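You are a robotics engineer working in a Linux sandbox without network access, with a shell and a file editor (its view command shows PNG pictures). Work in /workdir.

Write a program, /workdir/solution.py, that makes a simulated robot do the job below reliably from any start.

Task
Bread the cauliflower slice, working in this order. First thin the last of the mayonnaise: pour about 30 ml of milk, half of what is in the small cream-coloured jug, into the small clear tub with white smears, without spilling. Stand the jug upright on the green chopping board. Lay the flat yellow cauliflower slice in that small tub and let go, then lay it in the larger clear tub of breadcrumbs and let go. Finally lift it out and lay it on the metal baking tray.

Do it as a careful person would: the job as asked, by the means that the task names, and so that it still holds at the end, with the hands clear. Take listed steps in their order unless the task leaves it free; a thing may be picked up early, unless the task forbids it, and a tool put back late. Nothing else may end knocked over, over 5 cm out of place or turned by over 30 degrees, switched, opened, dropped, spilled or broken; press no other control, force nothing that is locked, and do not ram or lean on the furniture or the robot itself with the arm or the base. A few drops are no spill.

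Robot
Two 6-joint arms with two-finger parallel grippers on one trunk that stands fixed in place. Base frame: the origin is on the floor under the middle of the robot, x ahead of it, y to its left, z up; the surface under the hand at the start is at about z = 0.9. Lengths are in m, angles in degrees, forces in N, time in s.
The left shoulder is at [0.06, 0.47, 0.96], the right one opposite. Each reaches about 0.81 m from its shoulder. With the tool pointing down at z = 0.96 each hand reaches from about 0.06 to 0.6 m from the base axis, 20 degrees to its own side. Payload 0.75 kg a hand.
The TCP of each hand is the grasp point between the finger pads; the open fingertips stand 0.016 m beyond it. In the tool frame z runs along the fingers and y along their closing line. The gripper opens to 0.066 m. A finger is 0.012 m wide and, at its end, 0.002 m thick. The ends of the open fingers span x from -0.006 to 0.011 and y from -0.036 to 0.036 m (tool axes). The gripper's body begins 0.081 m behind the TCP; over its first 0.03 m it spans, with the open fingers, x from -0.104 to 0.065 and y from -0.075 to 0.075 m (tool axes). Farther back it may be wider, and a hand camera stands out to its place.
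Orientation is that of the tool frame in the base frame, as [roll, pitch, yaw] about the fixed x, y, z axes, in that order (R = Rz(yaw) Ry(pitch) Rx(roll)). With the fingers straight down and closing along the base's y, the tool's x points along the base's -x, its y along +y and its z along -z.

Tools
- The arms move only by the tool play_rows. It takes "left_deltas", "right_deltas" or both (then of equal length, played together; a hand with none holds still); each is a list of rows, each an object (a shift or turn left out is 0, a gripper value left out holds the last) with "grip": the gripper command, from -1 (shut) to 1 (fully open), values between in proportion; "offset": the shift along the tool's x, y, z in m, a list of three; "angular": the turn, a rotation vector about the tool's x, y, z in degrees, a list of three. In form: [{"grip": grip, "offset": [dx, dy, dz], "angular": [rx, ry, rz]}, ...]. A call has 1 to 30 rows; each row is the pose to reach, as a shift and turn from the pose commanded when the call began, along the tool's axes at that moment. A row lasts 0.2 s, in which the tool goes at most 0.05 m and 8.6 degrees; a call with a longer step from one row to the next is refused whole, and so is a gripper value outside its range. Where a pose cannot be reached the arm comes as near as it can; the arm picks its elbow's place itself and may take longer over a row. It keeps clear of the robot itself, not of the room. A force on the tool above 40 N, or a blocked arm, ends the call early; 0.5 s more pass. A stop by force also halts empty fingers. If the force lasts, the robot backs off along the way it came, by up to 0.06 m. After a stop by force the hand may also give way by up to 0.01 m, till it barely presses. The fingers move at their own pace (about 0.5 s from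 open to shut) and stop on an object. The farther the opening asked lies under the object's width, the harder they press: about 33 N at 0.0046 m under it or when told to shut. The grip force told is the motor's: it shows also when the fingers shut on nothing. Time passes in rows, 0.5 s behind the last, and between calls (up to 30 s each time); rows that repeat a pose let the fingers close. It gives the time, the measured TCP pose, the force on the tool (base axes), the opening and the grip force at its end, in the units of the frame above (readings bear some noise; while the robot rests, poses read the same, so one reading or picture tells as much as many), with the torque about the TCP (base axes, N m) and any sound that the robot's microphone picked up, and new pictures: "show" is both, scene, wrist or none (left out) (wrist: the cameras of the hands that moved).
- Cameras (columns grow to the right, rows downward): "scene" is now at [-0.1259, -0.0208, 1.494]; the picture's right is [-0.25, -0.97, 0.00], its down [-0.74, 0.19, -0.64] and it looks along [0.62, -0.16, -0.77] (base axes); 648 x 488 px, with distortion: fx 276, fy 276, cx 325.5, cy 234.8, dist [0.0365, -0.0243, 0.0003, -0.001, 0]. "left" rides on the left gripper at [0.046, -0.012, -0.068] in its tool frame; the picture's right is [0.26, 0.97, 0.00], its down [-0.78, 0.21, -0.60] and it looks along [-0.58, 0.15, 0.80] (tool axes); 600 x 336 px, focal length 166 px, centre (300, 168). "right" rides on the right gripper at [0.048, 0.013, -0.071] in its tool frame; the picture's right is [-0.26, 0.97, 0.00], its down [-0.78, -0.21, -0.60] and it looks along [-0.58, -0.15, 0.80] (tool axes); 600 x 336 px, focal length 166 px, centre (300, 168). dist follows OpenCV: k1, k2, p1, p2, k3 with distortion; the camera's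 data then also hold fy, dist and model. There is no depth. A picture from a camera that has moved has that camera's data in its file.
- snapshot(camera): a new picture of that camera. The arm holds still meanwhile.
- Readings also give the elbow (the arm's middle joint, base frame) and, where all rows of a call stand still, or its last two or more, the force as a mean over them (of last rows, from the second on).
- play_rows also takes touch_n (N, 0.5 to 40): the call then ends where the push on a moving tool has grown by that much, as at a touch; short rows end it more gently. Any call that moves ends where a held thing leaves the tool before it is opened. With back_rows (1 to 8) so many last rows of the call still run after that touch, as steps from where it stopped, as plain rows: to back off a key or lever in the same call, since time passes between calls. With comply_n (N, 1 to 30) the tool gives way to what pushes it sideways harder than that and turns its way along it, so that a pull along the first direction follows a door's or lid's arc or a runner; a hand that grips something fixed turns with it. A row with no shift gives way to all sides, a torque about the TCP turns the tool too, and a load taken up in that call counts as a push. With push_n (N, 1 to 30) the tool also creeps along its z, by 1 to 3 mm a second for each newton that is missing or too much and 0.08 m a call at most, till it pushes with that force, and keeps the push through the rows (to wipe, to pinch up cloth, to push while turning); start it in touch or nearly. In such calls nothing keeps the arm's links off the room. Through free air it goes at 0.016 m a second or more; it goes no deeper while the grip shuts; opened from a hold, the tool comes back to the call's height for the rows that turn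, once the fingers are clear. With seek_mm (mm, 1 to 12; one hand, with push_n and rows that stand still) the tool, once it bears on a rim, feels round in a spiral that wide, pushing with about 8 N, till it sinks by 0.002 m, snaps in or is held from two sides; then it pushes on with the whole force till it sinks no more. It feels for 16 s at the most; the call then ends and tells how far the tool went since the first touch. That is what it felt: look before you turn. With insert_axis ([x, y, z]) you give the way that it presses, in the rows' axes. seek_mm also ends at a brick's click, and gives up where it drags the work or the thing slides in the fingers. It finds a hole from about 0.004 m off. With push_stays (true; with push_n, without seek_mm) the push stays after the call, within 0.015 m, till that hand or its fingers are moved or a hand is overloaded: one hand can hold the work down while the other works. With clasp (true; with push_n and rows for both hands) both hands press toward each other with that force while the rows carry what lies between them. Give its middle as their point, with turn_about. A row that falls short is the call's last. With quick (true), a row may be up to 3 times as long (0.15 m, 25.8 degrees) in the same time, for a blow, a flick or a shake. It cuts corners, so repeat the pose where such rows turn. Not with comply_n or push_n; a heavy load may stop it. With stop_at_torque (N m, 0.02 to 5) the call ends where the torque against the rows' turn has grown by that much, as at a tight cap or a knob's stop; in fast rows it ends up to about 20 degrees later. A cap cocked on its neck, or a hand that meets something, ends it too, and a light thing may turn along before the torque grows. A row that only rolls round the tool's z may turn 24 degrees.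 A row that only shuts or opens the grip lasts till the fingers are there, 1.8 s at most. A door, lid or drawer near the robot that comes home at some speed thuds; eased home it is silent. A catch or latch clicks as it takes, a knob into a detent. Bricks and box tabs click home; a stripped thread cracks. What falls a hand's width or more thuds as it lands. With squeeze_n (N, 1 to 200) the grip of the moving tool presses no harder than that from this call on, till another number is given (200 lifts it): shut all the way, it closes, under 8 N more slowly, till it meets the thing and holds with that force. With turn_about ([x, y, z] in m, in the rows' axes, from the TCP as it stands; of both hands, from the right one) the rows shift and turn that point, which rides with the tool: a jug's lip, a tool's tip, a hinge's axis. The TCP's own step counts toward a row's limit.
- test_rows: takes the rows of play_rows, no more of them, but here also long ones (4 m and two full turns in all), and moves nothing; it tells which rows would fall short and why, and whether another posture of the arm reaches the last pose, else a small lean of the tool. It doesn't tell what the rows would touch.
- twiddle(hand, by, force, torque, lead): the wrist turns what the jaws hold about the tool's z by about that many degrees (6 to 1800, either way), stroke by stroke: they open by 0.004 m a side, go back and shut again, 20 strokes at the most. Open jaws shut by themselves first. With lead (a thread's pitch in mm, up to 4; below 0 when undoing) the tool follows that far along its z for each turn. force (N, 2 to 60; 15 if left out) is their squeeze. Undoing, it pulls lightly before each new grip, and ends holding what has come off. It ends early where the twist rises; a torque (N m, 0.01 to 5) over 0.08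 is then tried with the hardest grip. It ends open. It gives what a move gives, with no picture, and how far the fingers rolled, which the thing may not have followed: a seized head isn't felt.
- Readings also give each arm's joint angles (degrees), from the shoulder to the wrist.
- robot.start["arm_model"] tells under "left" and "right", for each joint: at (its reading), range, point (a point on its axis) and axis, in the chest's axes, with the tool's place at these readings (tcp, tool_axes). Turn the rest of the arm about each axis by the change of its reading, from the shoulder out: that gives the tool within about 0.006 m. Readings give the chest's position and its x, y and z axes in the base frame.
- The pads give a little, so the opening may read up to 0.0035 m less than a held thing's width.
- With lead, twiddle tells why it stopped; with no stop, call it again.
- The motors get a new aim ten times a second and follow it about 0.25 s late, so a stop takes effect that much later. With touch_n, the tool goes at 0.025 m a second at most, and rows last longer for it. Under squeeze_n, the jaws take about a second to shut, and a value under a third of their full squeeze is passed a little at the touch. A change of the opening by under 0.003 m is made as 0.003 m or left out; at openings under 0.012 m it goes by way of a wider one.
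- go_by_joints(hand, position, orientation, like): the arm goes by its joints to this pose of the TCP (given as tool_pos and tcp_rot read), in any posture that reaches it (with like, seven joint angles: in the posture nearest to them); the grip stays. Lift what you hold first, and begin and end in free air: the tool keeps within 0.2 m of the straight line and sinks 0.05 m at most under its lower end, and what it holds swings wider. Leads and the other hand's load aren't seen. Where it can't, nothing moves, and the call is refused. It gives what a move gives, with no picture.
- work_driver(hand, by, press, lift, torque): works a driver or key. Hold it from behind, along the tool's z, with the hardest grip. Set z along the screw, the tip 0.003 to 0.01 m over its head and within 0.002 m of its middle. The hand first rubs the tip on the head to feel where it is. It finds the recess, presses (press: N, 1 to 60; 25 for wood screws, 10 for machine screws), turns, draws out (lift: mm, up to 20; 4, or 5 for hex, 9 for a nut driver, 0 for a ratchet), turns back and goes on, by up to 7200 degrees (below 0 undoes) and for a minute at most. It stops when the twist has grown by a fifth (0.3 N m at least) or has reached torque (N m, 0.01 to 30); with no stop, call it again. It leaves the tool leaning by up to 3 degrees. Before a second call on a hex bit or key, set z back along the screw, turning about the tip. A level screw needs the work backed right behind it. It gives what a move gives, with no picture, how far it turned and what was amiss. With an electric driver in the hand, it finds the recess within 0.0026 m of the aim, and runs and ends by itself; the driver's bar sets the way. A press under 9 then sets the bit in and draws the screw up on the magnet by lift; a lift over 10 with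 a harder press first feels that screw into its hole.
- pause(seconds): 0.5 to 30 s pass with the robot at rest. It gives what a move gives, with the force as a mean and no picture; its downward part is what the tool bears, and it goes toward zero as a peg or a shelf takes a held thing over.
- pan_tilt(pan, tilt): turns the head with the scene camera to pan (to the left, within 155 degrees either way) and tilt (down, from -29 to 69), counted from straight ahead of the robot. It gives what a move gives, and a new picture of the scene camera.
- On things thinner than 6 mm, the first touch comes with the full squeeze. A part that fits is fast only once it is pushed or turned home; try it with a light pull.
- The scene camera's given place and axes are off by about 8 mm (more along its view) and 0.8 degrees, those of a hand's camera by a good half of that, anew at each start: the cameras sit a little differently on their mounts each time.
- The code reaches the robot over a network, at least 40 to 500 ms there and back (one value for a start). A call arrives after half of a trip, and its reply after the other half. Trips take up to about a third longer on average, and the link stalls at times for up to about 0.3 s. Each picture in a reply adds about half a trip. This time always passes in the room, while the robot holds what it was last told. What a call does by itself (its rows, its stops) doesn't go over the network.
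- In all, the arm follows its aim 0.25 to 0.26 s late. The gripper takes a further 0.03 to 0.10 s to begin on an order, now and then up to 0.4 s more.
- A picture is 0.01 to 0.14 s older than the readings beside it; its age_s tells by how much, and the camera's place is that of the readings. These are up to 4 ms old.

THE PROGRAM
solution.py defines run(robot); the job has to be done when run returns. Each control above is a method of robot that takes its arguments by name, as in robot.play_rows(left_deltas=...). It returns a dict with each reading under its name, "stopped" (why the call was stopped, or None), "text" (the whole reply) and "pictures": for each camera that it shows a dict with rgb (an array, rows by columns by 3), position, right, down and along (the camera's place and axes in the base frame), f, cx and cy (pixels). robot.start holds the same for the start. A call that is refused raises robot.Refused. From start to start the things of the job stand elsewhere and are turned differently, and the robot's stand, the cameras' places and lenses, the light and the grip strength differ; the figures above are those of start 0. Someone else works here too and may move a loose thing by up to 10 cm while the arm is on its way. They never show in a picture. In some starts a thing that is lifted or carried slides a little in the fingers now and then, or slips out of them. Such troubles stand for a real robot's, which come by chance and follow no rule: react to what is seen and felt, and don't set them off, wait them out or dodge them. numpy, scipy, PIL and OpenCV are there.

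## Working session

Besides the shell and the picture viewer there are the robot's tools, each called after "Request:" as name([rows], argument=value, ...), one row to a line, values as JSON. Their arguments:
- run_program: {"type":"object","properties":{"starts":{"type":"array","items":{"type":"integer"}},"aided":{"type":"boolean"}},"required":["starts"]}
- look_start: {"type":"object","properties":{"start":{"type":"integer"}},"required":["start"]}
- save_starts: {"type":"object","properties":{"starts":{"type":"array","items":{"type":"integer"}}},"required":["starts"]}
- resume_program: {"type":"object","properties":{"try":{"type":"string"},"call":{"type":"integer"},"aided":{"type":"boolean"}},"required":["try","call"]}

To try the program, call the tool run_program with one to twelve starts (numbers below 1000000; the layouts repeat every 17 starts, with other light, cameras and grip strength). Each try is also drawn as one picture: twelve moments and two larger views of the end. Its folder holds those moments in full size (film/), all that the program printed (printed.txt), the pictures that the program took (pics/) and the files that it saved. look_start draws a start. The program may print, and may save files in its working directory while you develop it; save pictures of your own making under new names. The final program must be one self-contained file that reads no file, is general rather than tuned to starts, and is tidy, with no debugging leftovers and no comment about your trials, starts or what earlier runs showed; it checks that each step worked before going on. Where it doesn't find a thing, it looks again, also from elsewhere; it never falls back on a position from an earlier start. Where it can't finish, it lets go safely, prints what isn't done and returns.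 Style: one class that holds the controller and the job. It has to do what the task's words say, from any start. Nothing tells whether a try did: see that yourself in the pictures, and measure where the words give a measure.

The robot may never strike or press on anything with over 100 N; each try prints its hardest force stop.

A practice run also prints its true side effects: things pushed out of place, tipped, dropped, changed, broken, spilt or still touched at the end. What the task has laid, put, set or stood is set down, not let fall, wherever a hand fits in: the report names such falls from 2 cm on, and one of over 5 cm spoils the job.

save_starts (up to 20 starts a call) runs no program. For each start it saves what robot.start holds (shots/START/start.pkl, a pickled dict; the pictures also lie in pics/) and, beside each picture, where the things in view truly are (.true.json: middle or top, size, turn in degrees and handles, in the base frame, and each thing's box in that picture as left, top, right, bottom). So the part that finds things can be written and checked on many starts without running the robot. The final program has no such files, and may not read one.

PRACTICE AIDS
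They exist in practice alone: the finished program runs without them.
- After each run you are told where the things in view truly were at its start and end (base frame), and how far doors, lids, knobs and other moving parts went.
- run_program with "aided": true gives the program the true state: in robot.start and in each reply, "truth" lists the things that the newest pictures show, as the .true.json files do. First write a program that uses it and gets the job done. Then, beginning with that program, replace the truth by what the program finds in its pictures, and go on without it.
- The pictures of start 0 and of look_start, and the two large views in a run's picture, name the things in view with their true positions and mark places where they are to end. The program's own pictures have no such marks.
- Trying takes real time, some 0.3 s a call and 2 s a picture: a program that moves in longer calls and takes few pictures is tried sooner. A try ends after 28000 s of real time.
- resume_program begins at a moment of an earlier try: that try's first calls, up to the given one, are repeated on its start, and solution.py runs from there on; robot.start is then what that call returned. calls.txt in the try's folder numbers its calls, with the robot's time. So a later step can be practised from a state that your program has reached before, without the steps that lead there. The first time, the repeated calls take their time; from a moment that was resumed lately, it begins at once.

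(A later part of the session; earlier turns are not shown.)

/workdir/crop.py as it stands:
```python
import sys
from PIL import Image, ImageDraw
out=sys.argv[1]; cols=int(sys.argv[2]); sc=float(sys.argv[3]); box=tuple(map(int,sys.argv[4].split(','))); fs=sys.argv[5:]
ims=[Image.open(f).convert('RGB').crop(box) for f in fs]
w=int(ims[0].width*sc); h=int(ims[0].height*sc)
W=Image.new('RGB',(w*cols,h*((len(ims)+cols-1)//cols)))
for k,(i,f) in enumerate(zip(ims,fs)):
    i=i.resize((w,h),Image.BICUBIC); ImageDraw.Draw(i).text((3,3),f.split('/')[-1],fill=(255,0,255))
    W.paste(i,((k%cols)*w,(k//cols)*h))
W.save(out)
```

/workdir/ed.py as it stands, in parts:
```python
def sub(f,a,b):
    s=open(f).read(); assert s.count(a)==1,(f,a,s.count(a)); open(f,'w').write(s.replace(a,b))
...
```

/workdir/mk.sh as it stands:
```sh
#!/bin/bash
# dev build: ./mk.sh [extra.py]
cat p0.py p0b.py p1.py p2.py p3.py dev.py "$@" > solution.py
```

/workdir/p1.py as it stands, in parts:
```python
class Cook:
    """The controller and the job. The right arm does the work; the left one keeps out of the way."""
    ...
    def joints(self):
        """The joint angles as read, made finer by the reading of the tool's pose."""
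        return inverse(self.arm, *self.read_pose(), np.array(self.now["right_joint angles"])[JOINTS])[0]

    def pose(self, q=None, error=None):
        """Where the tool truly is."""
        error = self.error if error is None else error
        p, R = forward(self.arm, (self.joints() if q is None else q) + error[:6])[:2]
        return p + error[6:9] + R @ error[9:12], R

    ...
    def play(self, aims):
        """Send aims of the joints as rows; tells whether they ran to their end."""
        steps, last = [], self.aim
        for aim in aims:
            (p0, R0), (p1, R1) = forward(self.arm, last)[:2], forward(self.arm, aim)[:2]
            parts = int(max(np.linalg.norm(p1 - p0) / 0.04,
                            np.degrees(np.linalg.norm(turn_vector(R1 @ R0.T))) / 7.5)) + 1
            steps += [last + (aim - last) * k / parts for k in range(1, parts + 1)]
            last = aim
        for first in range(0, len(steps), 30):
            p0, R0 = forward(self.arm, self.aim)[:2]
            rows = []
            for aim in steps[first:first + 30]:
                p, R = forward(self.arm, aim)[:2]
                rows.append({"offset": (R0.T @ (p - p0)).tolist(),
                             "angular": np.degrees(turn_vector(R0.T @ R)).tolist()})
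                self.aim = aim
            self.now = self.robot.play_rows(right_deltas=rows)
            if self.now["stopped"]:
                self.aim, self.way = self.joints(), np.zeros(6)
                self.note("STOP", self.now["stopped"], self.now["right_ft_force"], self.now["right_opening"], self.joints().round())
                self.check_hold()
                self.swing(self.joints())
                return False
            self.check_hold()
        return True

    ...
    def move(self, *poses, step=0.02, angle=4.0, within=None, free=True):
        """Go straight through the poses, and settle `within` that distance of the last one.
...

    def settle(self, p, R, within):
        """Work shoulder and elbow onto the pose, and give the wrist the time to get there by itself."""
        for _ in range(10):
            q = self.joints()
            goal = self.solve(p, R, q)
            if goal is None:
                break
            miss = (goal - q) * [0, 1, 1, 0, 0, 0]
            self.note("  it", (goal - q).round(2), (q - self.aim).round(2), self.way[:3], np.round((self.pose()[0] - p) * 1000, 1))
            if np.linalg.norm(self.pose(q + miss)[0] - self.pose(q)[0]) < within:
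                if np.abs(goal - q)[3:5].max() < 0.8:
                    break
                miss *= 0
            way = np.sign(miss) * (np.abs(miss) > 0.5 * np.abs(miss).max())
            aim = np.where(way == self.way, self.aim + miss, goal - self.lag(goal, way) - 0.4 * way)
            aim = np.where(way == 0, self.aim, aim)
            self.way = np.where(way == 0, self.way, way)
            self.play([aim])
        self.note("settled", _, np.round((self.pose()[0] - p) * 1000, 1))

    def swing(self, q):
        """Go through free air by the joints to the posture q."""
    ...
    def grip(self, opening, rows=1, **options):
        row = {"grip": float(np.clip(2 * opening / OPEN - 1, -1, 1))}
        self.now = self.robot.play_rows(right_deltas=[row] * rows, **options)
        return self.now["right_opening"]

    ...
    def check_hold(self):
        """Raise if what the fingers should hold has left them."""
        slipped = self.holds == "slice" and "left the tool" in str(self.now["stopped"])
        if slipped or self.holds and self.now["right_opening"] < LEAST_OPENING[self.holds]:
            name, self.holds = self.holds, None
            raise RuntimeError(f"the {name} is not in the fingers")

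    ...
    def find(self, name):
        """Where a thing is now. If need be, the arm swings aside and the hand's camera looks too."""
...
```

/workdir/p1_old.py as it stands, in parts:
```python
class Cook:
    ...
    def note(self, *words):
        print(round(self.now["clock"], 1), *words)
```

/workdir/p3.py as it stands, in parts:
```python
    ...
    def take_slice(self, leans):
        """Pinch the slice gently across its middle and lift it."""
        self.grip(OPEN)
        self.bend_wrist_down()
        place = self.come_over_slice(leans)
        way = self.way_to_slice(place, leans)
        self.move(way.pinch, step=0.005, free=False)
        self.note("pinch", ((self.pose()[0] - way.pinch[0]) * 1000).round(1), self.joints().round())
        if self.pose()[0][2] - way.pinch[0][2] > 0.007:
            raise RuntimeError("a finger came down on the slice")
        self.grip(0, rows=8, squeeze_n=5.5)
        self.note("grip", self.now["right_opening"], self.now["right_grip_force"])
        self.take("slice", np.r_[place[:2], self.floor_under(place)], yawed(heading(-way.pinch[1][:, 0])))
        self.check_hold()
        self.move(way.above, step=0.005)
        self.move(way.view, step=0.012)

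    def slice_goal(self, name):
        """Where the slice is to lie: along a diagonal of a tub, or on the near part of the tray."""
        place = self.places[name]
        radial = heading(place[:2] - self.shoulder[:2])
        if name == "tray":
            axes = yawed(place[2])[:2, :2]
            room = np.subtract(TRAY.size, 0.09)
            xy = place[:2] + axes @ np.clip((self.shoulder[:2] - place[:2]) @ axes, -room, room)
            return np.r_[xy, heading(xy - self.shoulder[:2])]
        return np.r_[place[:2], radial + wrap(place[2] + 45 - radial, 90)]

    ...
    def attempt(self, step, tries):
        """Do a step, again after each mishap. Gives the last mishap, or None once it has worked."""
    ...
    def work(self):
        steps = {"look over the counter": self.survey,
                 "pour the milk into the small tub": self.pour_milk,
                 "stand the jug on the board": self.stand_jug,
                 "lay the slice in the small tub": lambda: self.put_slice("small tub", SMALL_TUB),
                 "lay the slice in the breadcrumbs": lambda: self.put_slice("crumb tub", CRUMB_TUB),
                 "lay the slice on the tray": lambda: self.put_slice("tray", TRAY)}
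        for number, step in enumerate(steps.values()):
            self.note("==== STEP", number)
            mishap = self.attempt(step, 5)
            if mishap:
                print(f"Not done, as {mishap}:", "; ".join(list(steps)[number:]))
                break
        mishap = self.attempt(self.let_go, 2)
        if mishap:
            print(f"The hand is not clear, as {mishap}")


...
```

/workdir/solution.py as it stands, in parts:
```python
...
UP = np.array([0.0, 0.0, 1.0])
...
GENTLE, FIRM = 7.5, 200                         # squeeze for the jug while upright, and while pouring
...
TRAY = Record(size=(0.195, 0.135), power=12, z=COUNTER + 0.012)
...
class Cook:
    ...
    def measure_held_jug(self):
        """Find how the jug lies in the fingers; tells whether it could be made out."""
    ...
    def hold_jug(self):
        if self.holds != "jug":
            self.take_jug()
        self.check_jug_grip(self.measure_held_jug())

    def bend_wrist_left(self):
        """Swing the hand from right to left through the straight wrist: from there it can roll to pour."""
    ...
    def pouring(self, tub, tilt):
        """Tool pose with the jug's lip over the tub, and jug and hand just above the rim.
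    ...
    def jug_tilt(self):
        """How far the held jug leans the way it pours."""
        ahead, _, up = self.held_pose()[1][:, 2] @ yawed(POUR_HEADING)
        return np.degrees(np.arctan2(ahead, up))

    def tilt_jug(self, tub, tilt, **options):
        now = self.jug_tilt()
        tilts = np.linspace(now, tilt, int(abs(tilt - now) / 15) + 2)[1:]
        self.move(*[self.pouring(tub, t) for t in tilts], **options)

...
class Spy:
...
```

```bash
cd /workdir && cat x15.py; for d in runs/051_* runs/050_* runs/049_* runs/048_*; do echo -n "$d "; grep -h "first drop" $d/log.txt 2>/dev/null | tr '\n' ' '; echo; done
```

```text
import glob
def run(robot):
    # measuring experiment: empty the held jug onto the counter; the spill report tells the volume
    best=None
    for path in glob.glob('/workdir/runs/029_start*/state2.pkl'):
        st=pickle.load(open(path,'rb'))
        d=np.linalg.norm(np.subtract(st['now']['left_tool_pos'],robot.start['left_tool_pos']))+np.linalg.norm(np.subtract(st['now']['chest position'],robot.start['chest position']))
        if best is None or d<best[0]: best=(d,path)
    print(best)
    c=restore(robot,best[1])
    c.aim=c.joints(); c.swing(c.joints())
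    tub=c.places['small tub']+[0.0,0.17,0]
    p,R=c.pouring(tub,0)
    c.move((p+0.01*UP,R),step=0.012,angle=3)
    c.tilt_jug(tub,60,angle=3)
    for t in range(66,125,6):
        try:
            c.tilt_jug(tub,t,angle=1.0)
        except RuntimeError as e:
            print(t,e); break
    robot.pause(seconds=6)
    print(c.jug_tilt(),c.joints())
runs/051_start43 142.7 first drop 75.1 fill 60 last 81.9 
runs/051_start47 98.3 first drop 74.8 fill 62 last 81.7 
runs/051_start48 114.8 first drop 74.8 fill 62 last 81.7 
runs/051_start52 119.4 first drop 75.5 fill 59 last 82.3 
runs/051_start54 202.3 first drop 74.8 fill 61 last 81.7 
runs/051_start60 135.0 first drop 77.5 fill 49 last 84.6 
runs/051_start61 130.5 first drop 76.3 fill 55 last 83.2 
runs/051_start72 106.2 first drop 75.5 fill 58 last 82.4 
runs/051_start75 134.6 first drop 73.8 fill 67 last 80.5 
runs/051_start81 134.6 first drop 75.4 fill 59 last 82.3 
runs/051_start89 106.6 first drop 74.8 fill 61 last 81.7 
runs/051_start93 135.2 first drop 76.3 fill 54 last 83.3 
runs/050_start89 185.7 first drop 75.2 fill 60 last 82.1 
runs/050_start91 186.8 first drop 75.5 fill 58 last 82.4 
runs/050_start93 231.1 first drop 74.3 fill 64 last 81.2 
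runs/050_start95 221.7 first drop 74.6 fill 63 last 81.4 
runs/049_start48 
runs/049_start76 
runs/048_start110 115.7 first drop 74.7 fill 62 last 81.5 
runs/048_start93 
```

```bash
cd /workdir && ls runs/051_start60; sed -n '1,400p' runs/051_start60/calls.txt | cut -c1-110 | sed -n '25,110p'
```

```text
calls.txt
film
film.png
log.txt
pics
printed.txt
solution.py
state0.pkl
state1.pkl
state2.pkl
state3.pkl
state4.pkl
state5.pkl
25 54.2 s play_rows
26 54.5 s snapshot
27 56.1 s play_rows
28 60.1 s play_rows
29 60.3 s snapshot
30 65.5 s play_rows
31 66.8 s play_rows
32 67.0 s snapshot
33 72.1 s play_rows
34 73.0 s play_rows
35 73.9 s play_rows
36 74.8 s play_rows
37 75.7 s play_rows
38 76.7 s play_rows
39 77.6 s play_rows
40 78.5 s play_rows
41 79.5 s play_rows
42 80.4 s play_rows
43 81.3 s play_rows
44 81.5 s snapshot
45 82.0 s snapshot
46 85.1 s play_rows
47 86.0 s play_rows
48 86.9 s play_rows
49 87.8 s play_rows
50 88.7 s play_rows
51 89.8 s play_rows
52 90.7 s play_rows
53 91.7 s play_rows
54 92.7 s play_rows
55 93.6 s play_rows
56 94.5 s play_rows
57 96.2 s play_rows
58 96.4 s snapshot
59 98.3 s play_rows
60 98.5 s snapshot
61 100.8 s play_rows
62 101.0 s snapshot
63 103.4 s play_rows
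64 103.7 s snapshot
65 105.9 s play_rows
66 106.1 s snapshot
67 108.5 s play_rows
68 108.7 s snapshot
69 110.9 s play_rows
70 111.1 s snapshot
71 113.4 s play_rows
72 113.6 s snapshot
73 115.6 s play_rows
74 115.8 s snapshot
75 117.9 s play_rows
76 118.1 s snapshot
77 120.3 s play_rows
78 120.5 s snapshot
79 122.6 s play_rows
80 122.8 s snapshot
81 124.9 s play_rows
82 125.1 s snapshot
83 127.2 s play_rows
84 127.4 s snapshot
85 130.1 s play_rows
86 130.3 s snapshot
87 132.6 s play_rows
88 132.8 s snapshot
89 135.0 s play_rows
90 135.2 s snapshot
91 137.1 s play_rows
92 137.4 s snapshot
93 139.8 s play_rows
94 140.0 s snapshot
95 142.4 s play_rows
96 142.6 s snapshot
97 144.7 s play_rows
98 144.9 s snapshot
99 147.0 s play_rows
100 147.2 s snapshot
101 149.6 s play_rows
102 149.9 s snapshot
103 152.0 s play_rows
104 152.2 s snapshot
105 156.4 s pause
106 159.2 s play_rows
107 160.9 s pause
108 166.9 s play_rows
109 167.1 s snapshot
110 167.4 s snapshot
```

```bash
cd /workdir && sed -n '/STEP 3/,/STEP 5/p' runs/051_start89/log.txt | cut -c1-200 | grep -v "see small"; for d in runs/051_* runs/050_*; do echo -n "$d: "; grep -h " pinch " $d/log.txt | sed 's/.*pinch \[//; s/\].*//' | awk '{printf "%s ", $3}'; echo; done
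```

```text
161.8 ==== STEP 3
   calls 114
168.1 see slice [  0.36  -0.   147.86] 0.8
172.8 calib 5 42 4 [ 1.2  0.2 -0.5 -5.2 -0.1 -2.1] [-0.1  0.2 -0.8  0.5  0.5  0.2 -0.7  3.9 -8.2] [ 1.2 -7.6 -6.6] 0.32
172.8 calib 5 46 4 [ 1.2  0.2 -0.5 -5.2 -0.1 -2.1] [-0.1  0.2 -0.8  0.5  0.4  0.2 -0.7  3.9 -8.2] [ 1.2 -7.6 -6.7] 0.32
172.8 see slice [  0.361  -0.001 147.036] 0.81
185.9 calib 6 51 4 [ 1.1 -0.  -0.3 -5.2 -0.2 -2.1] [-0.1  0.3 -2.   0.5  0.1 -0.4 -0.7  4.  -8.2] [ 2.1 -7.8 -6.4] 0.31
185.9 calib 6 57 4 [ 1.1 -0.  -0.2 -5.2 -0.2 -2.1] [-0.1  0.3 -2.   0.5  0.2 -0.4 -0.7  4.  -8.2] [ 2.  -8.  -6.5] 0.31
185.9 see slice [  0.362  -0.003 146.085] 0.87
190.6   it [-0.14  0.32 -0.16  0.08  0.27  0.43] [ 0.07  0.01  1.59 -0.08 -0.27 -0.43] [ 1.  1. -1.] [-0.6  1.   2.2]
191.4   it [-0.13 -0.25  0.62  0.09  0.18  0.13] [ 0.06  0.26  0.96 -0.09 -0.18 -0.13] [ 1.  1. -1.] [0.6 2.6 0.8]
192.3   it [-0.1  -0.23 -0.19  0.06  0.37  0.12] [ 0.04  0.23  0.48 -0.06 -0.38 -0.12] [1. 1. 1.] [-0.3  1.  -3.2]
193.1   it [-0.15 -0.3   1.19  0.07 -0.65  0.15] [ 0.09  2.78 -0.1  -0.07  0.65 -0.15] [ 1. -1. -1.] [-0.3  1.8  3.3]
194.1   it [-0.12 -0.24  0.28  0.06 -0.08  0.06] [ 0.06  2.72  0.01 -0.06  0.08 -0.06] [ 1. -1.  1.] [-0.5  1.  -0.9]
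194.1 settled 4 [-0.5  1.  -0.9]
194.1 see slice [  0.362  -0.002 146.16 ] 0.84
194.1 above [ 0.4 -1.2] 0.1
196.3 pinch [0.4 0.1 7.3] [ 56.  45.  46.   5.  89. -87.]
196.3 MISHAP a finger came down on the slice
203.1 see slice [  0.358  -0.    147.817] 0.81
214.1 calib 7 78 4 [ 1.1  0.  -0.3 -5.2 -0.2 -2.1] [-0.1  0.3 -1.9  0.5  0.1 -0.4 -0.7  4.  -8.2] [ 1.9 -8.2 -6.6] 0.29
214.1 calib 7 42 4 [ 1.1 -0.  -0.2 -5.2 -0.2 -2.1] [-0.1  0.3 -1.9  0.5  0.1 -0.5 -0.7  4.  -8.2] [ 2.  -8.  -6.7] 0.29
214.1 see slice [  0.362  -0.002 147.715] 0.78
218.6   it [-0.18 -0.02  0.56  0.08 -0.37 -0.1 ] [ 0.28  0.5   0.55 -0.07  0.37  0.1 ] [-1.  1. -1.] [-1.1  1.2  2.7]
219.4   it [-0.13 -0.2   0.35  0.08 -0.09 -0.01] [ 0.23  0.68  0.23 -0.08  0.09  0.01] [-1.  1.  1.] [-0.5  1.2 -0.1]
219.4 settled 1 [-0.5  1.2 -0.1]
219.4 see slice [  0.362  -0.001 146.097] 0.85
219.4 above [-0.1 -0.7] -1.6
221.4 pinch [1.8 0.1 7.8] [56. 45. 45.  5. 89. 91.]
221.4 MISHAP a finger came down on the slice
228.1 see slice [  0.358  -0.    147.742] 0.81
230.1 calib 8 76 4 [ 1.1  0.  -0.3 -5.2 -0.2 -2.1] [-0.1  0.3 -2.   0.4  0.2 -0.5 -0.7  4.  -8.2] [ 1.9 -8.2 -6.5] 0.28
230.1 calib 8 41 4 [ 1.1  0.  -0.3 -5.2 -0.2 -2.1] [-0.1  0.3 -1.9  0.5  0.1 -0.5 -0.7  4.  -8.2] [ 1.9 -8.1 -6.6] 0.28
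230.1 see slice [  0.361  -0.002 147.991] 0.78
233.9   it [-0.23 -0.19  0.21  0.16 -0.37 -0.16] [ 0.33  0.41  0.81 -0.16  0.37  0.16] [-1.  1. -1.] [-1.8  0.3 -0.7]
233.9 settled 0 [-1.8  0.3 -0.7]
233.9 see slice [  0.361  -0.002 146.179] 0.84
233.9 above [ 0.2 -0.2] -1.8
235.9 pinch [0.3 1.3 4.8] [56. 46. 45.  5. 89. 91.]
238.6 grip 0.0564 5.1
      TRUE narrow cauliflower slice [0.356, 0.003, 0.932] 145.0 0 [0.924, 0.94]
      TRUE narrow cauliflower slice [0.342, -0.021, 0.989] 145.0 0 [0.981, 0.998]
242.1 laying 0 [38. 23. 75.  6. 83. -2.]
      TRUE narrow cauliflower slice [0.405, -0.181, 0.988] -141.0 1 [0.979, 0.997]
247.1 held slice [-0.7 -0.4] -6.4 0.73
247.1 laying 0 [ 38.  23.  74.   6.  83. -11.]
      TRUE narrow cauliflower slice [0.42, -0.171, 0.957] -133.0 1 [0.948, 0.965]
251.3   it [ 0.05  0.03  0.1   0.04 -0.06 -0.48] [ 0.22  0.13  1.08 -0.04  0.06  0.48] [-1.  1. -1.] [ 0.5 -0.3  0.8]
251.3 settled 0 [ 0.5 -0.3  0.8]
      TRUE narrow cauliflower slice [0.421, -0.17, 0.913] -133.0 1 [0.904, 0.922]
253.9 lay [1.3 0.3 1.1] [ 38.  25.  80.   6.  75. -11.]
254.7 eased 0.9282 [-1.9, -1.4, -5.1]
255.8 opened 0.9286 0.066
259.5 see slice [ 0.424 -0.176 48.375] 0.88
259.5 ==== STEP 4
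   calls 168
261.9 see slice [ 0.428 -0.175 50.348] 0.81
263.3 see slice [ 0.423 -0.177 48.072] 0.86
265.4   it [ 0.03 -0.15  0.17 -0.03 -0.45  0.07] [-0.13  0.29  0.73  0.03  0.45 -0.07] [ 1.  1. -1.] [-0.6 -0.6 -0.4]
265.4 settled 0 [-0.6 -0.6 -0.4]
265.4 see slice [ 0.424 -0.176 48.82 ] 0.84
265.4 above [ 1.2 -0.6] 0.7
267.4 pinch [0.4 0.9 2.1] [38. 25. 81.  5. 74. -7.]
      TRUE narrow cauliflower slice [0.42, -0.169, 0.912] -132.0 0 [0.904, 0.921]
270.0 grip 0.0568 4.9
      TRUE narrow cauliflower slice [0.419, -0.169, 0.912] -136.0 1 [0.904, 0.921]
272.7 STOP stopped in row 6 (right hand): the held thing left the tool; the commanded pose is now the measured one [5.7, 4.4, 2.7] 0.0376 [38. 24. 78.  5. 79. -7.]
272.7 MISHAP the slice is not in the fingers
278.7 see slice [ 0.426 -0.175 46.931] 0.82
280.5 see slice [ 0.421 -0.176 44.417] 0.86
282.6   it [ 0.02  1.11 -0.06  0.05  0.24  0.36] [-0.12 -0.89  0.16 -0.05 -0.24 -0.36] [1. 1. 1.] [0.7 0.1 8.8]
283.3   it [-0.02 -0.07 -0.09  0.1   0.26  0.32] [-0.08 -0.82  0.19 -0.1  -0.26 -0.32] [1. 1. 1.] [ 0.5  0.2 -1. ]
283.3 settled 1 [ 0.5  0.2 -1. ]
283.3 see slice [ 0.422 -0.175 44.14 ] 0.82
283.3 above [ 1.4 -0.2] -0.3
285.4 pinch [0.9 0.5 7.2] [38. 24. 81.  5. 74. -3.]
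285.4 MISHAP a finger came down on the slice
291.6 see slice [ 0.426 -0.175 46.824] 0.82
293.4 see slice [ 0.421 -0.176 44.222] 0.86
295.5   it [ 0.26  0.66 -0.01 -0.03  0.13  0.71] [-0.36 -0.85  0.04  0.03 -0.13 -0.71] [1. 1. 1.] [ 1.6 -1.3  5.3]
296.3   it [ 0.24 -0.03 -0.02 -0.01  0.28  0.2 ] [-0.34 -0.81  0.05  0.01 -0.28 -0.2 ] [1. 1. 1.] [ 1.9 -1.  -0.4]
296.3 settled 1 [ 1.9 -1.  -0.4]
296.3 see slice [ 0.423 -0.175 44.696] 0.82
296.3 above [ 1.7 -0.9] 0.5
298.4 pinch [1.8 1.3 4.2] [38. 25. 81.  5. 74. -3.]
      TRUE narrow cauliflower slice [0.418, -0.169, 0.912] -136.0 0 [0.904, 0.92]
301.6 grip 0.0568 5.3
      TRUE narrow cauliflower slice [0.419, -0.169, 0.94] -136.0 0 [0.931, 0.948]
      TRUE mayonnaise tub [0.426, -0.17, 0.92] -91.0 0 [0.9, 0.94]
      TRUE narrow cauliflower slice [0.424, -0.167, 0.913] -146.0 1 [0.904, 0.921]
305.9 STOP stopped in row 6 (right hand): the held thing left the tool; the commanded pose is now the measured one [-0.1, -0.1, 0.4] 0.0404 [38. 16. 79.  5. 85. -3.]
305.9 MISHAP the slice is not in the fingers
309.0 see slice [ 0.433 -0.173 35.724] 0.8
310.8 see slice [ 0.428 -0.173 34.966] 0.86
312.9   it [ 0.01  0.03  0.06  0.19 -0.49  0.01] [-0.11 -0.54 -0.43 -0.19  0.49 -0.01] [1. 1. 1.] [-0.7 -1.5  0.6]
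312.9 settled 0 [-0.7 -1.5  0.6]
312.9 see slice [ 0.428 -0.173 34.112] 0.83
312.9 above [ 0.4 -0. ] -0.9
315.2 pinch [ 0.4 -0.4  2.3] [38. 26. 79.  5. 75.  6.]
      TRUE narrow cauliflower slice [0.424, -0.167, 0.912] -146.0 0 [0.904, 0.92]
318.2 grip 0.0572 4.2
      TRUE narrow cauliflower slice [0.424, -0.168, 0.94] -146.0 0 [0.932, 0.949]
      TRUE narrow cauliflower slice [0.403, -0.185, 0.994] -146.0 1 [0.986, 1.003]
322.0 see crumb tub [ 0.345 -0.412 79.143] 1.17
322.0 laying 0 [ 11.  -9. 119.   5.  71. -21.]
      TRUE narrow cauliflower slice [0.322, -0.409, 0.986] -147.0 0 [0.978, 0.995]
326.2 held slice [-1.8 -1.1] -0.9 0.69
326.2 see crumb tub [ 0.345 -0.412 78.23 ] 0.82
326.2 laying 0 [ 11.  -9. 118.   5.  71. -20.]
      TRUE narrow cauliflower slice [0.342, -0.404, 0.957] -147.0 0 [0.949, 0.965]
330.3   it [ 0.34  0.05 -0.16 -0.72 -0.21  0.73] [-0.44 -0.9  -0.04  0.72  0.21 -0.73] [1. 1. 1.] [-1.6  0.3 -0.5]
330.3 settled 0 [-1.6  0.3 -0.5]
      TRUE narrow cauliflower slice [0.344, -0.404, 0.912] -147.0 0 [0.904, 0.92]
332.9 lay [ 0.8  1.5 -1.2] [ 11.  -5. 124.   6.  62. -21.]
333.6 eased 0.9206 [-4.9, -0.5, -2.0]
      TRUE narrow cauliflower slice [0.345, -0.404, 0.913] -147.0 1 [0.904, 0.921]
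334.8 opened 0.9208 0.0656
      TRUE narrow cauliflower slice [0.345, -0.404, 0.913] -147.0 0 [0.904, 0.921]
338.7 see slice [ 0.344 -0.41  34.15 ] 0.83
338.7 see crumb tub [ 0.345 -0.412 77.737] 0.92
338.7 ==== STEP 5
runs/051_start43: -1.4 0.9 -0.2 
runs/051_start47: 5.9 -0.4 0.7 
runs/051_start48: 0. 1.5 0.2 
runs/051_start52: -0.4 -0. 0.9 
runs/051_start54: 3.7 0.6 0.7 
runs/051_start60: 1. -0.4 1.6 0.9 0.6 
runs/051_start61: 0.3 0.4 -0.1 
runs/051_start72: 0.3 1.3 -0.7 -0.8 
runs/051_start75: 0.2 0.2 -0.7 
runs/051_start81: 1.1 0.4 0.2 
runs/051_start89: 7.3 7.8 4.8 2.1 7.2 4.2 2.3 0.9 
runs/051_start93: 0.5 1.8 0.6 
runs/050_start89: -1. -1.3 0.6 
runs/050_start91: -0.2 -0.7 0.5 
runs/050_start93: -0.7 0.5 2.4 0.9 
runs/050_start95: 0.3 -0.3 0.5 
```

```bash
cd /workdir && ls runs/051_start89/pics | grep right | tr '\n' ' '; grep -n -B0 "" runs/051_start89/calls.txt | sed -n '115,160p' | cut -d: -f2- | tr '\n' ';'
```

```text
000_right.json 000_right.png 005_right.json 005_right.png 008_right.json 008_right.png 011_right.json 011_right.png 016_right.json 016_right.png 021_right.json 021_right.png 023_right.json 023_right.png 027_right.json 027_right.png 032_right.json 032_right.png 040_right.json 040_right.png 044_right.json 044_right.png 115_right.json 115_right.png 135_right.json 135_right.png 139_right.json 139_right.png 146_right.json 146_right.png 157_right.json 157_right.png 160_right.json 160_right.png 169_right.json 169_right.png 171_right.json 171_right.png 180_right.json 180_right.png 188_right.json 188_right.png 192_right.json 192_right.png 194_right.json 194_right.png 205_right.json 205_right.png 208_right.json 208_right.png 216_right.json 216_right.png 219_right.json 219_right.png 229_right.json 229_right.png 231_right.json 231_right.png 239_right.json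 239_right.png 247_right.json 247_right.png 251_right.json 251_right.png 263_right.json 263_right.png 272_right.json 272_right.png 281_right.json 281_right.png 115 163.6 s play_rows;116 165.8 s go_by_joints;117 168.1 s go_by_joints;118 168.1 s snapshot;119 171.4 s go_by_joints;120 172.8 s play_rows;121 172.8 s snapshot;122 182.4 s play_rows;123 185.9 s play_rows;124 186.0 s snapshot;125 190.6 s play_rows;126 191.4 s play_rows;127 192.3 s play_rows;128 193.1 s play_rows;129 194.1 s play_rows;130 194.1 s snapshot;131 196.3 s play_rows;132 197.5 s play_rows;133 199.7 s play_rows;134 202.3 s play_rows;135 203.1 s play_rows;136 203.1 s snapshot;137 210.3 s play_rows;138 214.1 s play_rows;139 214.1 s snapshot;140 218.6 s play_rows;141 219.4 s play_rows;142 219.5 s snapshot;143 221.4 s play_rows;144 222.6 s play_rows;145 224.8 s play_rows;146 227.4 s play_rows;147 228.1 s play_rows;148 228.3 s snapshot;149 230.1 s play_rows;150 230.2 s snapshot;151 233.9 s play_rows;152 233.9 s snapshot;153 235.9 s play_rows;154 238.6 s play_rows;155 240.2 s play_rows;156 242.1 s play_rows;157 242.1 s snapshot;158 247.1 s play_rows;159 247.2 s snapshot;160 247.5 s snapshot;
```

```bash
cd /workdir && grep calib runs/050_start89/log.txt | tail -2; grep calib runs/051_start89/log.txt | sed -n '1,12p'; python crop.py v/a.png 2 2 150,100,450,336 runs/051_start89/pics/146_right.png runs/051_start89/pics/160_right.png runs/051_start89/pics/171_right.png runs/051_start89/pics/208_right.png
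```

```text
319.1 calib 8 49 4 [ 1.1  0.1 -0.4 -5.2 -0.2 -2.1] [-0.   0.2 -1.7  0.5  0.5 -0.1 -0.6  4.1 -8. ] [ 1.5 -8.  -7.7] 0.28
319.1 calib 8 58 4 [ 1.1  0.1 -0.4 -5.2 -0.2 -2.1] [-0.   0.2 -1.7  0.4  0.5 -0.  -0.6  4.1 -8. ] [ 1.5 -8.2 -7.8] 0.28
8.5 calib 1 55 1 [ 1.7  0.3  0.3 -4.  -0.3 -1.5] [-0.1 -0.1 -0.1  0.1 -0.   0.1 -0.1  3.5 -8.4] [-0.5 -0.9 -0.1] 0.3
8.5 calib 1 78 1 [ 1.8  0.2  0.4 -4.3 -0.6 -1.5] [-0.2 -0.2 -0.1  0.1 -0.1  0.1 -0.1  3.5 -8.4] [-1.5 -1.6 -0.3] 0.27
16.1 calib 2 68 2 [ 1.5  0.   0.3 -4.9 -0.5 -1.8] [-0.1  0.  -0.2 -0.7  0.1  0.3 -0.6  3.9 -8. ] [ 0.2 -4.3 -3.4] 0.27
16.1 calib 2 72 2 [ 1.5  0.   0.3 -4.9 -0.4 -1.8] [-0.1  0.  -0.2 -0.7  0.1  0.3 -0.6  3.9 -8. ] [ 0.2 -4.3 -3.4] 0.27
23.2 calib 3 54 3 [ 1.1 -0.1  0.2 -5.  -0.5 -2.1] [-0.1  0.3 -0.2  0.2  0.3  0.5 -0.4  3.8 -8.1] [ 2.4 -8.2 -6.4] 0.29
23.2 calib 3 56 3 [ 1.2 -0.1  0.2 -5.  -0.5 -2.1] [-0.1  0.3 -0.2  0.1  0.3  0.5 -0.4  3.8 -8.1] [ 2.2 -8.1 -6.1] 0.29
31.9 calib 4 57 4 [ 1.2  0.3 -0.6 -5.2 -0.1 -2.1] [-0.1  0.2 -0.4  0.3  0.2  0.3 -0.8  3.8 -8.2] [ 1.1 -8.3 -7.3] 0.33
31.9 calib 4 62 4 [ 1.2  0.4 -0.6 -5.2 -0.1 -2.1] [-0.1  0.2 -0.4  0.3  0.2  0.3 -0.8  3.8 -8.2] [ 1.1 -8.3 -7.3] 0.33
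172.8 calib 5 42 4 [ 1.2  0.2 -0.5 -5.2 -0.1 -2.1] [-0.1  0.2 -0.8  0.5  0.5  0.2 -0.7  3.9 -8.2] [ 1.2 -7.6 -6.6] 0.32
172.8 calib 5 46 4 [ 1.2  0.2 -0.5 -5.2 -0.1 -2.1] [-0.1  0.2 -0.8  0.5  0.4  0.2 -0.7  3.9 -8.2] [ 1.2 -7.6 -6.7] 0.32
185.9 calib 6 51 4 [ 1.1 -0.  -0.3 -5.2 -0.2 -2.1] [-0.1  0.3 -2.   0.5  0.1 -0.4 -0.7  4.  -8.2] [ 2.1 -7.8 -6.4] 0.31
185.9 calib 6 57 4 [ 1.1 -0.  -0.2 -5.2 -0.2 -2.1] [-0.1  0.3 -2.   0.5  0.2 -0.4 -0.7  4.  -8.2] [ 2.  -8.  -6.5] 0.31
```

View /workdir/v/a.png

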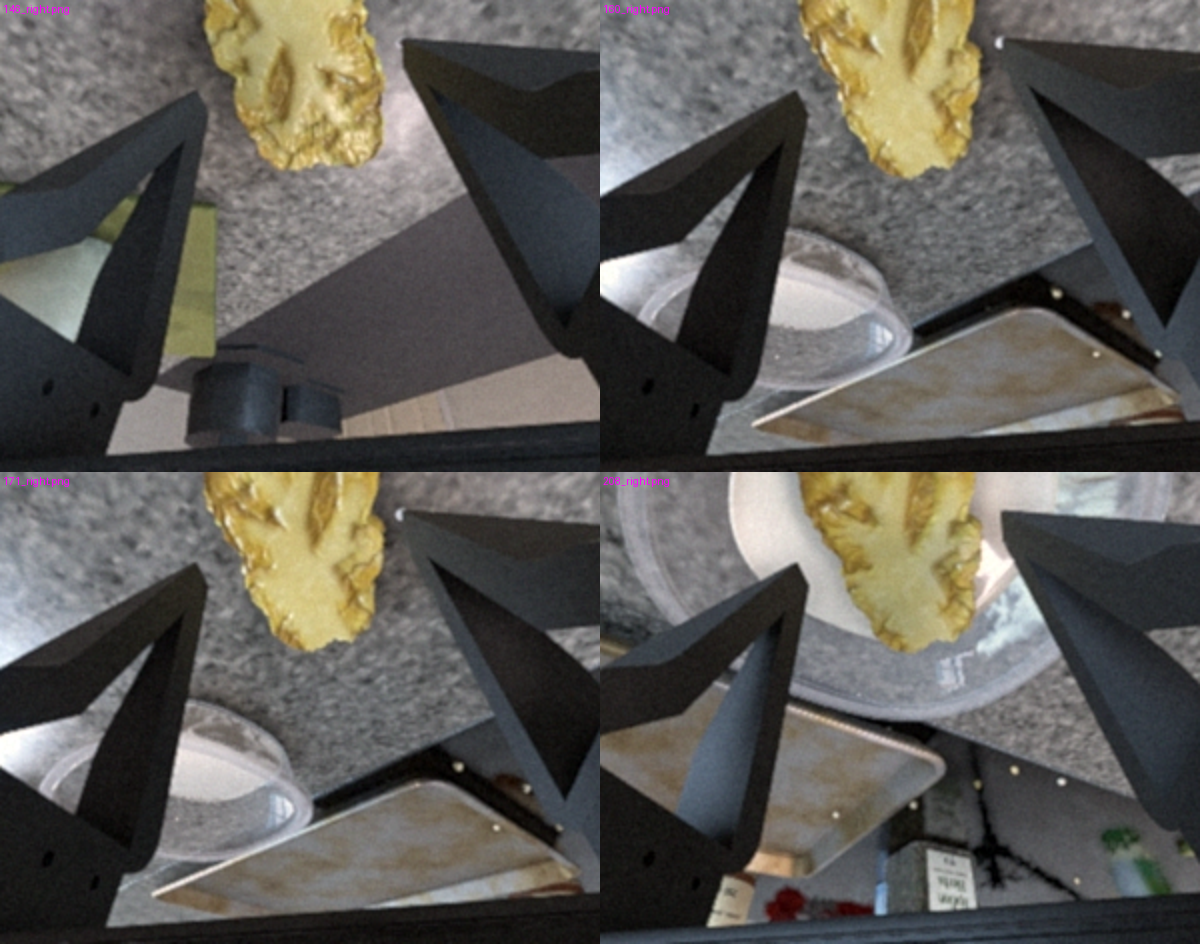

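```bash
cd /workdir && for d in runs/048_* runs/050_* runs/051_*; do echo -n "$d: "; sed -n '/STEP 5/,$p' $d/log.txt | grep -E "laying" | tail -1 | tr '\n' ' '; sed -n '/STEP 5/,$p' $d/log.txt | grep -E "see tray" | tail -1| tr '\n' ' '; grep "TRUE narrow" $d/log.txt | tail -1 | cut -c37-; grep "TRUE baking" $d/log.txt | tail -1;  done; cat ed.py
```

```text
runs/048_start110: 310.2 see tray [ 0.722 -0.299 90.005] 0.71 [0.685, -0.404, 0.912] -175.0 0 [0.904, 0.92]
      TRUE baking tray [0.72, -0.3, 0.909] -90.0 0 [0.9, 0.918]
runs/048_start93: [0.33, -0.052, 0.908] -93.0 0 [0.9, 0.916]
      TRUE baking tray [0.72, -0.3, 0.909] -90.0 0 [0.9, 0.918]
runs/050_start89: 335.8 laying 0 [ 8. 32. 64.  7. 66. -4.] 347.1 see tray [ 0.669 -0.264 88.885] 0.69 [0.622, -0.36, 0.912] -170.0 0 [0.904, 0.92]
      TRUE baking tray [0.67, -0.25, 0.909] -90.0 0 [0.9, 0.918]
runs/050_start91: 334.6 laying 0 [ 1. 29. 68. -1. 64. -3.] 352.2 see tray [ 0.67  -0.401 90.878] 0.74 [0.621, -0.465, 0.912] 180.0 0 [0.904, 0.92]
      TRUE baking tray [0.67, -0.4, 0.909] -90.0 0 [0.9, 0.918]
runs/050_start93: 464.6 laying 0 [ 6. 45. 41. -3. 77.  4.] 484.1 see tray [ 0.726 -0.309 89.469] 0.69 [0.675, -0.412, 0.912] -177.0 0 [0.904, 0.92]
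      TRUE baking tray [0.72, -0.3, 0.909] -90.0 0 [0.9, 0.918]
runs/050_start95: 403.8 laying 0 [ 6. 28. 71. -1. 60.  3.] 421.6 see tray [ 0.662 -0.31  89.581] 0.73 [0.621, -0.414, 0.912] 5.0 0 [0.904, 0.92]
      TRUE baking tray [0.67, -0.3, 0.909] -90.0 0 [0.9, 0.918]
runs/051_start43: 330.9 laying 0 [ 2. 28. 69. -3. 65.  2.] 344.1 see tray [ 0.671 -0.35  91.065] 0.71 [0.611, -0.463, 0.912] -3.0 0 [0.904, 0.92]
      TRUE baking tray [0.67, -0.35, 0.909] -90.0 0 [0.9, 0.918]
runs/051_start47: 257.2 laying 0 [12. 30. 66. -2. 63.  2.] 272.8 see tray [ 0.664 -0.258 89.301] 0.69 [0.62, -0.361, 0.912] -173.0 0 [0.904, 0.92]
      TRUE baking tray [0.67, -0.25, 0.909] -90.0 0 [0.9, 0.918]
runs/051_start48: 274.1 laying 0 [10. 29. 68.  5. 63. -3.] 286.8 see tray [ 0.658 -0.252 89.094] 0.69 [0.621, -0.359, 0.912] -169.0 0 [0.904, 0.92]
      TRUE baking tray [0.67, -0.25, 0.909] -90.0 0 [0.9, 0.918]
runs/051_start52: 281.7 laying 0 [ 7. 29. 69. -0. 64.  0.] 297.5 see tray [ 0.66  -0.304 87.884] 0.7 [0.613, -0.406, 0.912] -175.0 0 [0.904, 0.92]
      TRUE baking tray [0.67, -0.3, 0.909] -90.0 0 [0.9, 0.918]
runs/051_start54: 385.1 laying 0 [10. 30. 66.  1. 63. -2.] 398.9 see tray [ 0.669 -0.263 89.555] 0.71 [0.62, -0.367, 0.913] 11.0 0 [0.905, 0.921]
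      TRUE baking tray [0.67, -0.25, 0.909] -90.0 0 [0.9, 0.918]
runs/051_start60: 376.5 laying 0 [ 2. 28. 69. -3. 64.  2.] 398.1 see tray [ 0.673 -0.356 90.277] 0.72 [0.618, -0.456, 0.912] -1.0 0 [0.904, 0.92]
      TRUE baking tray [0.67, -0.35, 0.909] -90.0 0 [0.9, 0.918]
runs/051_start61: 298.1 laying 0 [ 6. 26. 73. -1. 59.  3.] 311.8 see tray [ 0.659 -0.311 89.839] 0.7 [0.615, -0.417, 0.912] 5.0 0 [0.904, 0.92]
      TRUE baking tray [0.67, -0.3, 0.909] -90.0 0 [0.9, 0.918]
runs/051_start72: 291.1 laying 0 [ 9. 30. 66.  4. 64.  5.] 305.6 see tray [ 0.668 -0.263 89.403] 0.69 [0.618, -0.361, 0.912] 7.0 0 [0.904, 0.921]
      TRUE baking tray [0.67, -0.25, 0.909] -90.0 0 [0.9, 0.918]
runs/051_start75: 313.9 laying 0 [ 0. 39. 52. -1. 69.  5.] 327.0 see tray [ 0.713 -0.363 89.953] 0.73 [0.668, -0.464, 0.912] -2.0 0 [0.904, 0.921]
      TRUE baking tray [0.72, -0.35, 0.909] -90.0 0 [0.9, 0.918]
runs/051_start81: 317.4 laying 0 [12. 30. 67. -1. 63.  2.] 331.3 see tray [ 0.669 -0.261 89.638] 0.71 [0.624, -0.362, 0.913] -171.0 0 [0.904, 0.921]
      TRUE baking tray [0.67, -0.25, 0.909] -90.0 0 [0.9, 0.918]
runs/051_start89: 365.4 laying 0 [ 9. 30. 66.  5. 64.  3.] 378.4 see tray [ 0.669 -0.265 88.632] 0.69 [0.621, -0.357, 0.912] -169.0 0 [0.904, 0.92]
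      TRUE baking tray [0.67, -0.25, 0.909] -90.0 0 [0.9, 0.918]
runs/051_start93: 312.3 laying 0 [ 6. 47. 36. -4. 79.  7.] 326.5 see tray [ 0.725 -0.31  90.454] 0.7 [0.68, -0.413, 0.912] -177.0 0 [0.904, 0.921]
      TRUE baking tray [0.72, -0.3, 0.909] -90.0 0 [0.9, 0.918]
def sub(f,a,b):
    s=open(f).read(); assert s.count(a)==1,(f,a,s.count(a)); open(f,'w').write(s.replace(a,b))
def between(f,a,b,new):
    s=open(f).read(); assert s.count(a)==1 and s.count(b)>=1,(f,a,b); i=s.index(a); j=s.index(b,i); open(f,'w').write(s[:i]+new+s[j:])
```

```bash
cd /workdir && for n in p0 p0b p1 p2 p3; do cp $n.py ${n}_v7.py; done && python - <<'E'
from ed import *
sub('p1.py','''                self.check_hold()
                self.swing(self.joints())
                return False
''','''                try:
                    self.check_hold()
                finally:
                    self.swing(self.joints())
                return False
''')
sub('p1.py','''        """Send aims of the joints as rows; tells whether they ran to their end."""''',
'''        """Send aims of the joints as rows; tells whether they ran to their end.

        After a stop the arm is aimed anew at where it is, so that the next rows count from a known pose.
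        """''')
sub('p1.py','def settle(self, p, R, within):','def settle(self, p, R, within, rounds=10):')
sub('p1.py','''        for _ in range(10):
            q = self.joints()
            goal''','''        for _ in range(rounds):
            q = self.joints()
            goal''')
sub('p3.py','''        self.note("pinch", ((self''','''        if 0.003 < self.pose()[0][2] - way.pinch[0][2] < 0.011:
            self.note("short", ((self.pose()[0] - way.pinch[0]) * 1000).round(1))
            self.settle(*way.pinch, 0.002, rounds=1)
        self.note("pinch", ((self''')
sub('p3.py','np.subtract(TRAY.size, 0.09)','np.subtract(TRAY.size, 0.095)')
sub('p3.py','self.attempt(step, 5)','self.attempt(step, 7)')
E
cat > x19.py <<'E'

def run(robot):
    # measuring experiment: pour as usual, then empty the jug onto the counter; the spill report tells what was left
    c=Cook(Spy(robot))
    print(c.attempt(c.survey,2))
    if POUR:
        print(c.attempt(c.pour_milk,4))
    else:
        def get():
            c.hold_jug(); c.bend_wrist_left(); tub=c.find("small tub")
            c.move(c.pouring(tub, 0), step=0.012, angle=3); c.grip(0, rows=3, squeeze_n=FIRM); c.measure_held_jug()
        print(c.attempt(get,4))
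    tub=c.places['small tub']+[0.0,0.17,0]
    p,R=c.pouring(tub,0)
    c.move((p+0.01*UP,R),step=0.012,angle=3)
    c.tilt_jug(tub,60,angle=3)
    for t in range(66,125,6):
        try:
            c.tilt_jug(tub,t,angle=1.0)
        except RuntimeError as e:
            print(t,e); break
    robot.pause(seconds=6)
    print(c.jug_tilt(),c.joints())
E
echo "POUR=True" > x19a.py; echo "POUR=False" > x19b.py; ./mk.sh x19a.py x19.py; python -c "import ast;ast.parse(open('solution.py').read())"
```

```text
(no output)
```

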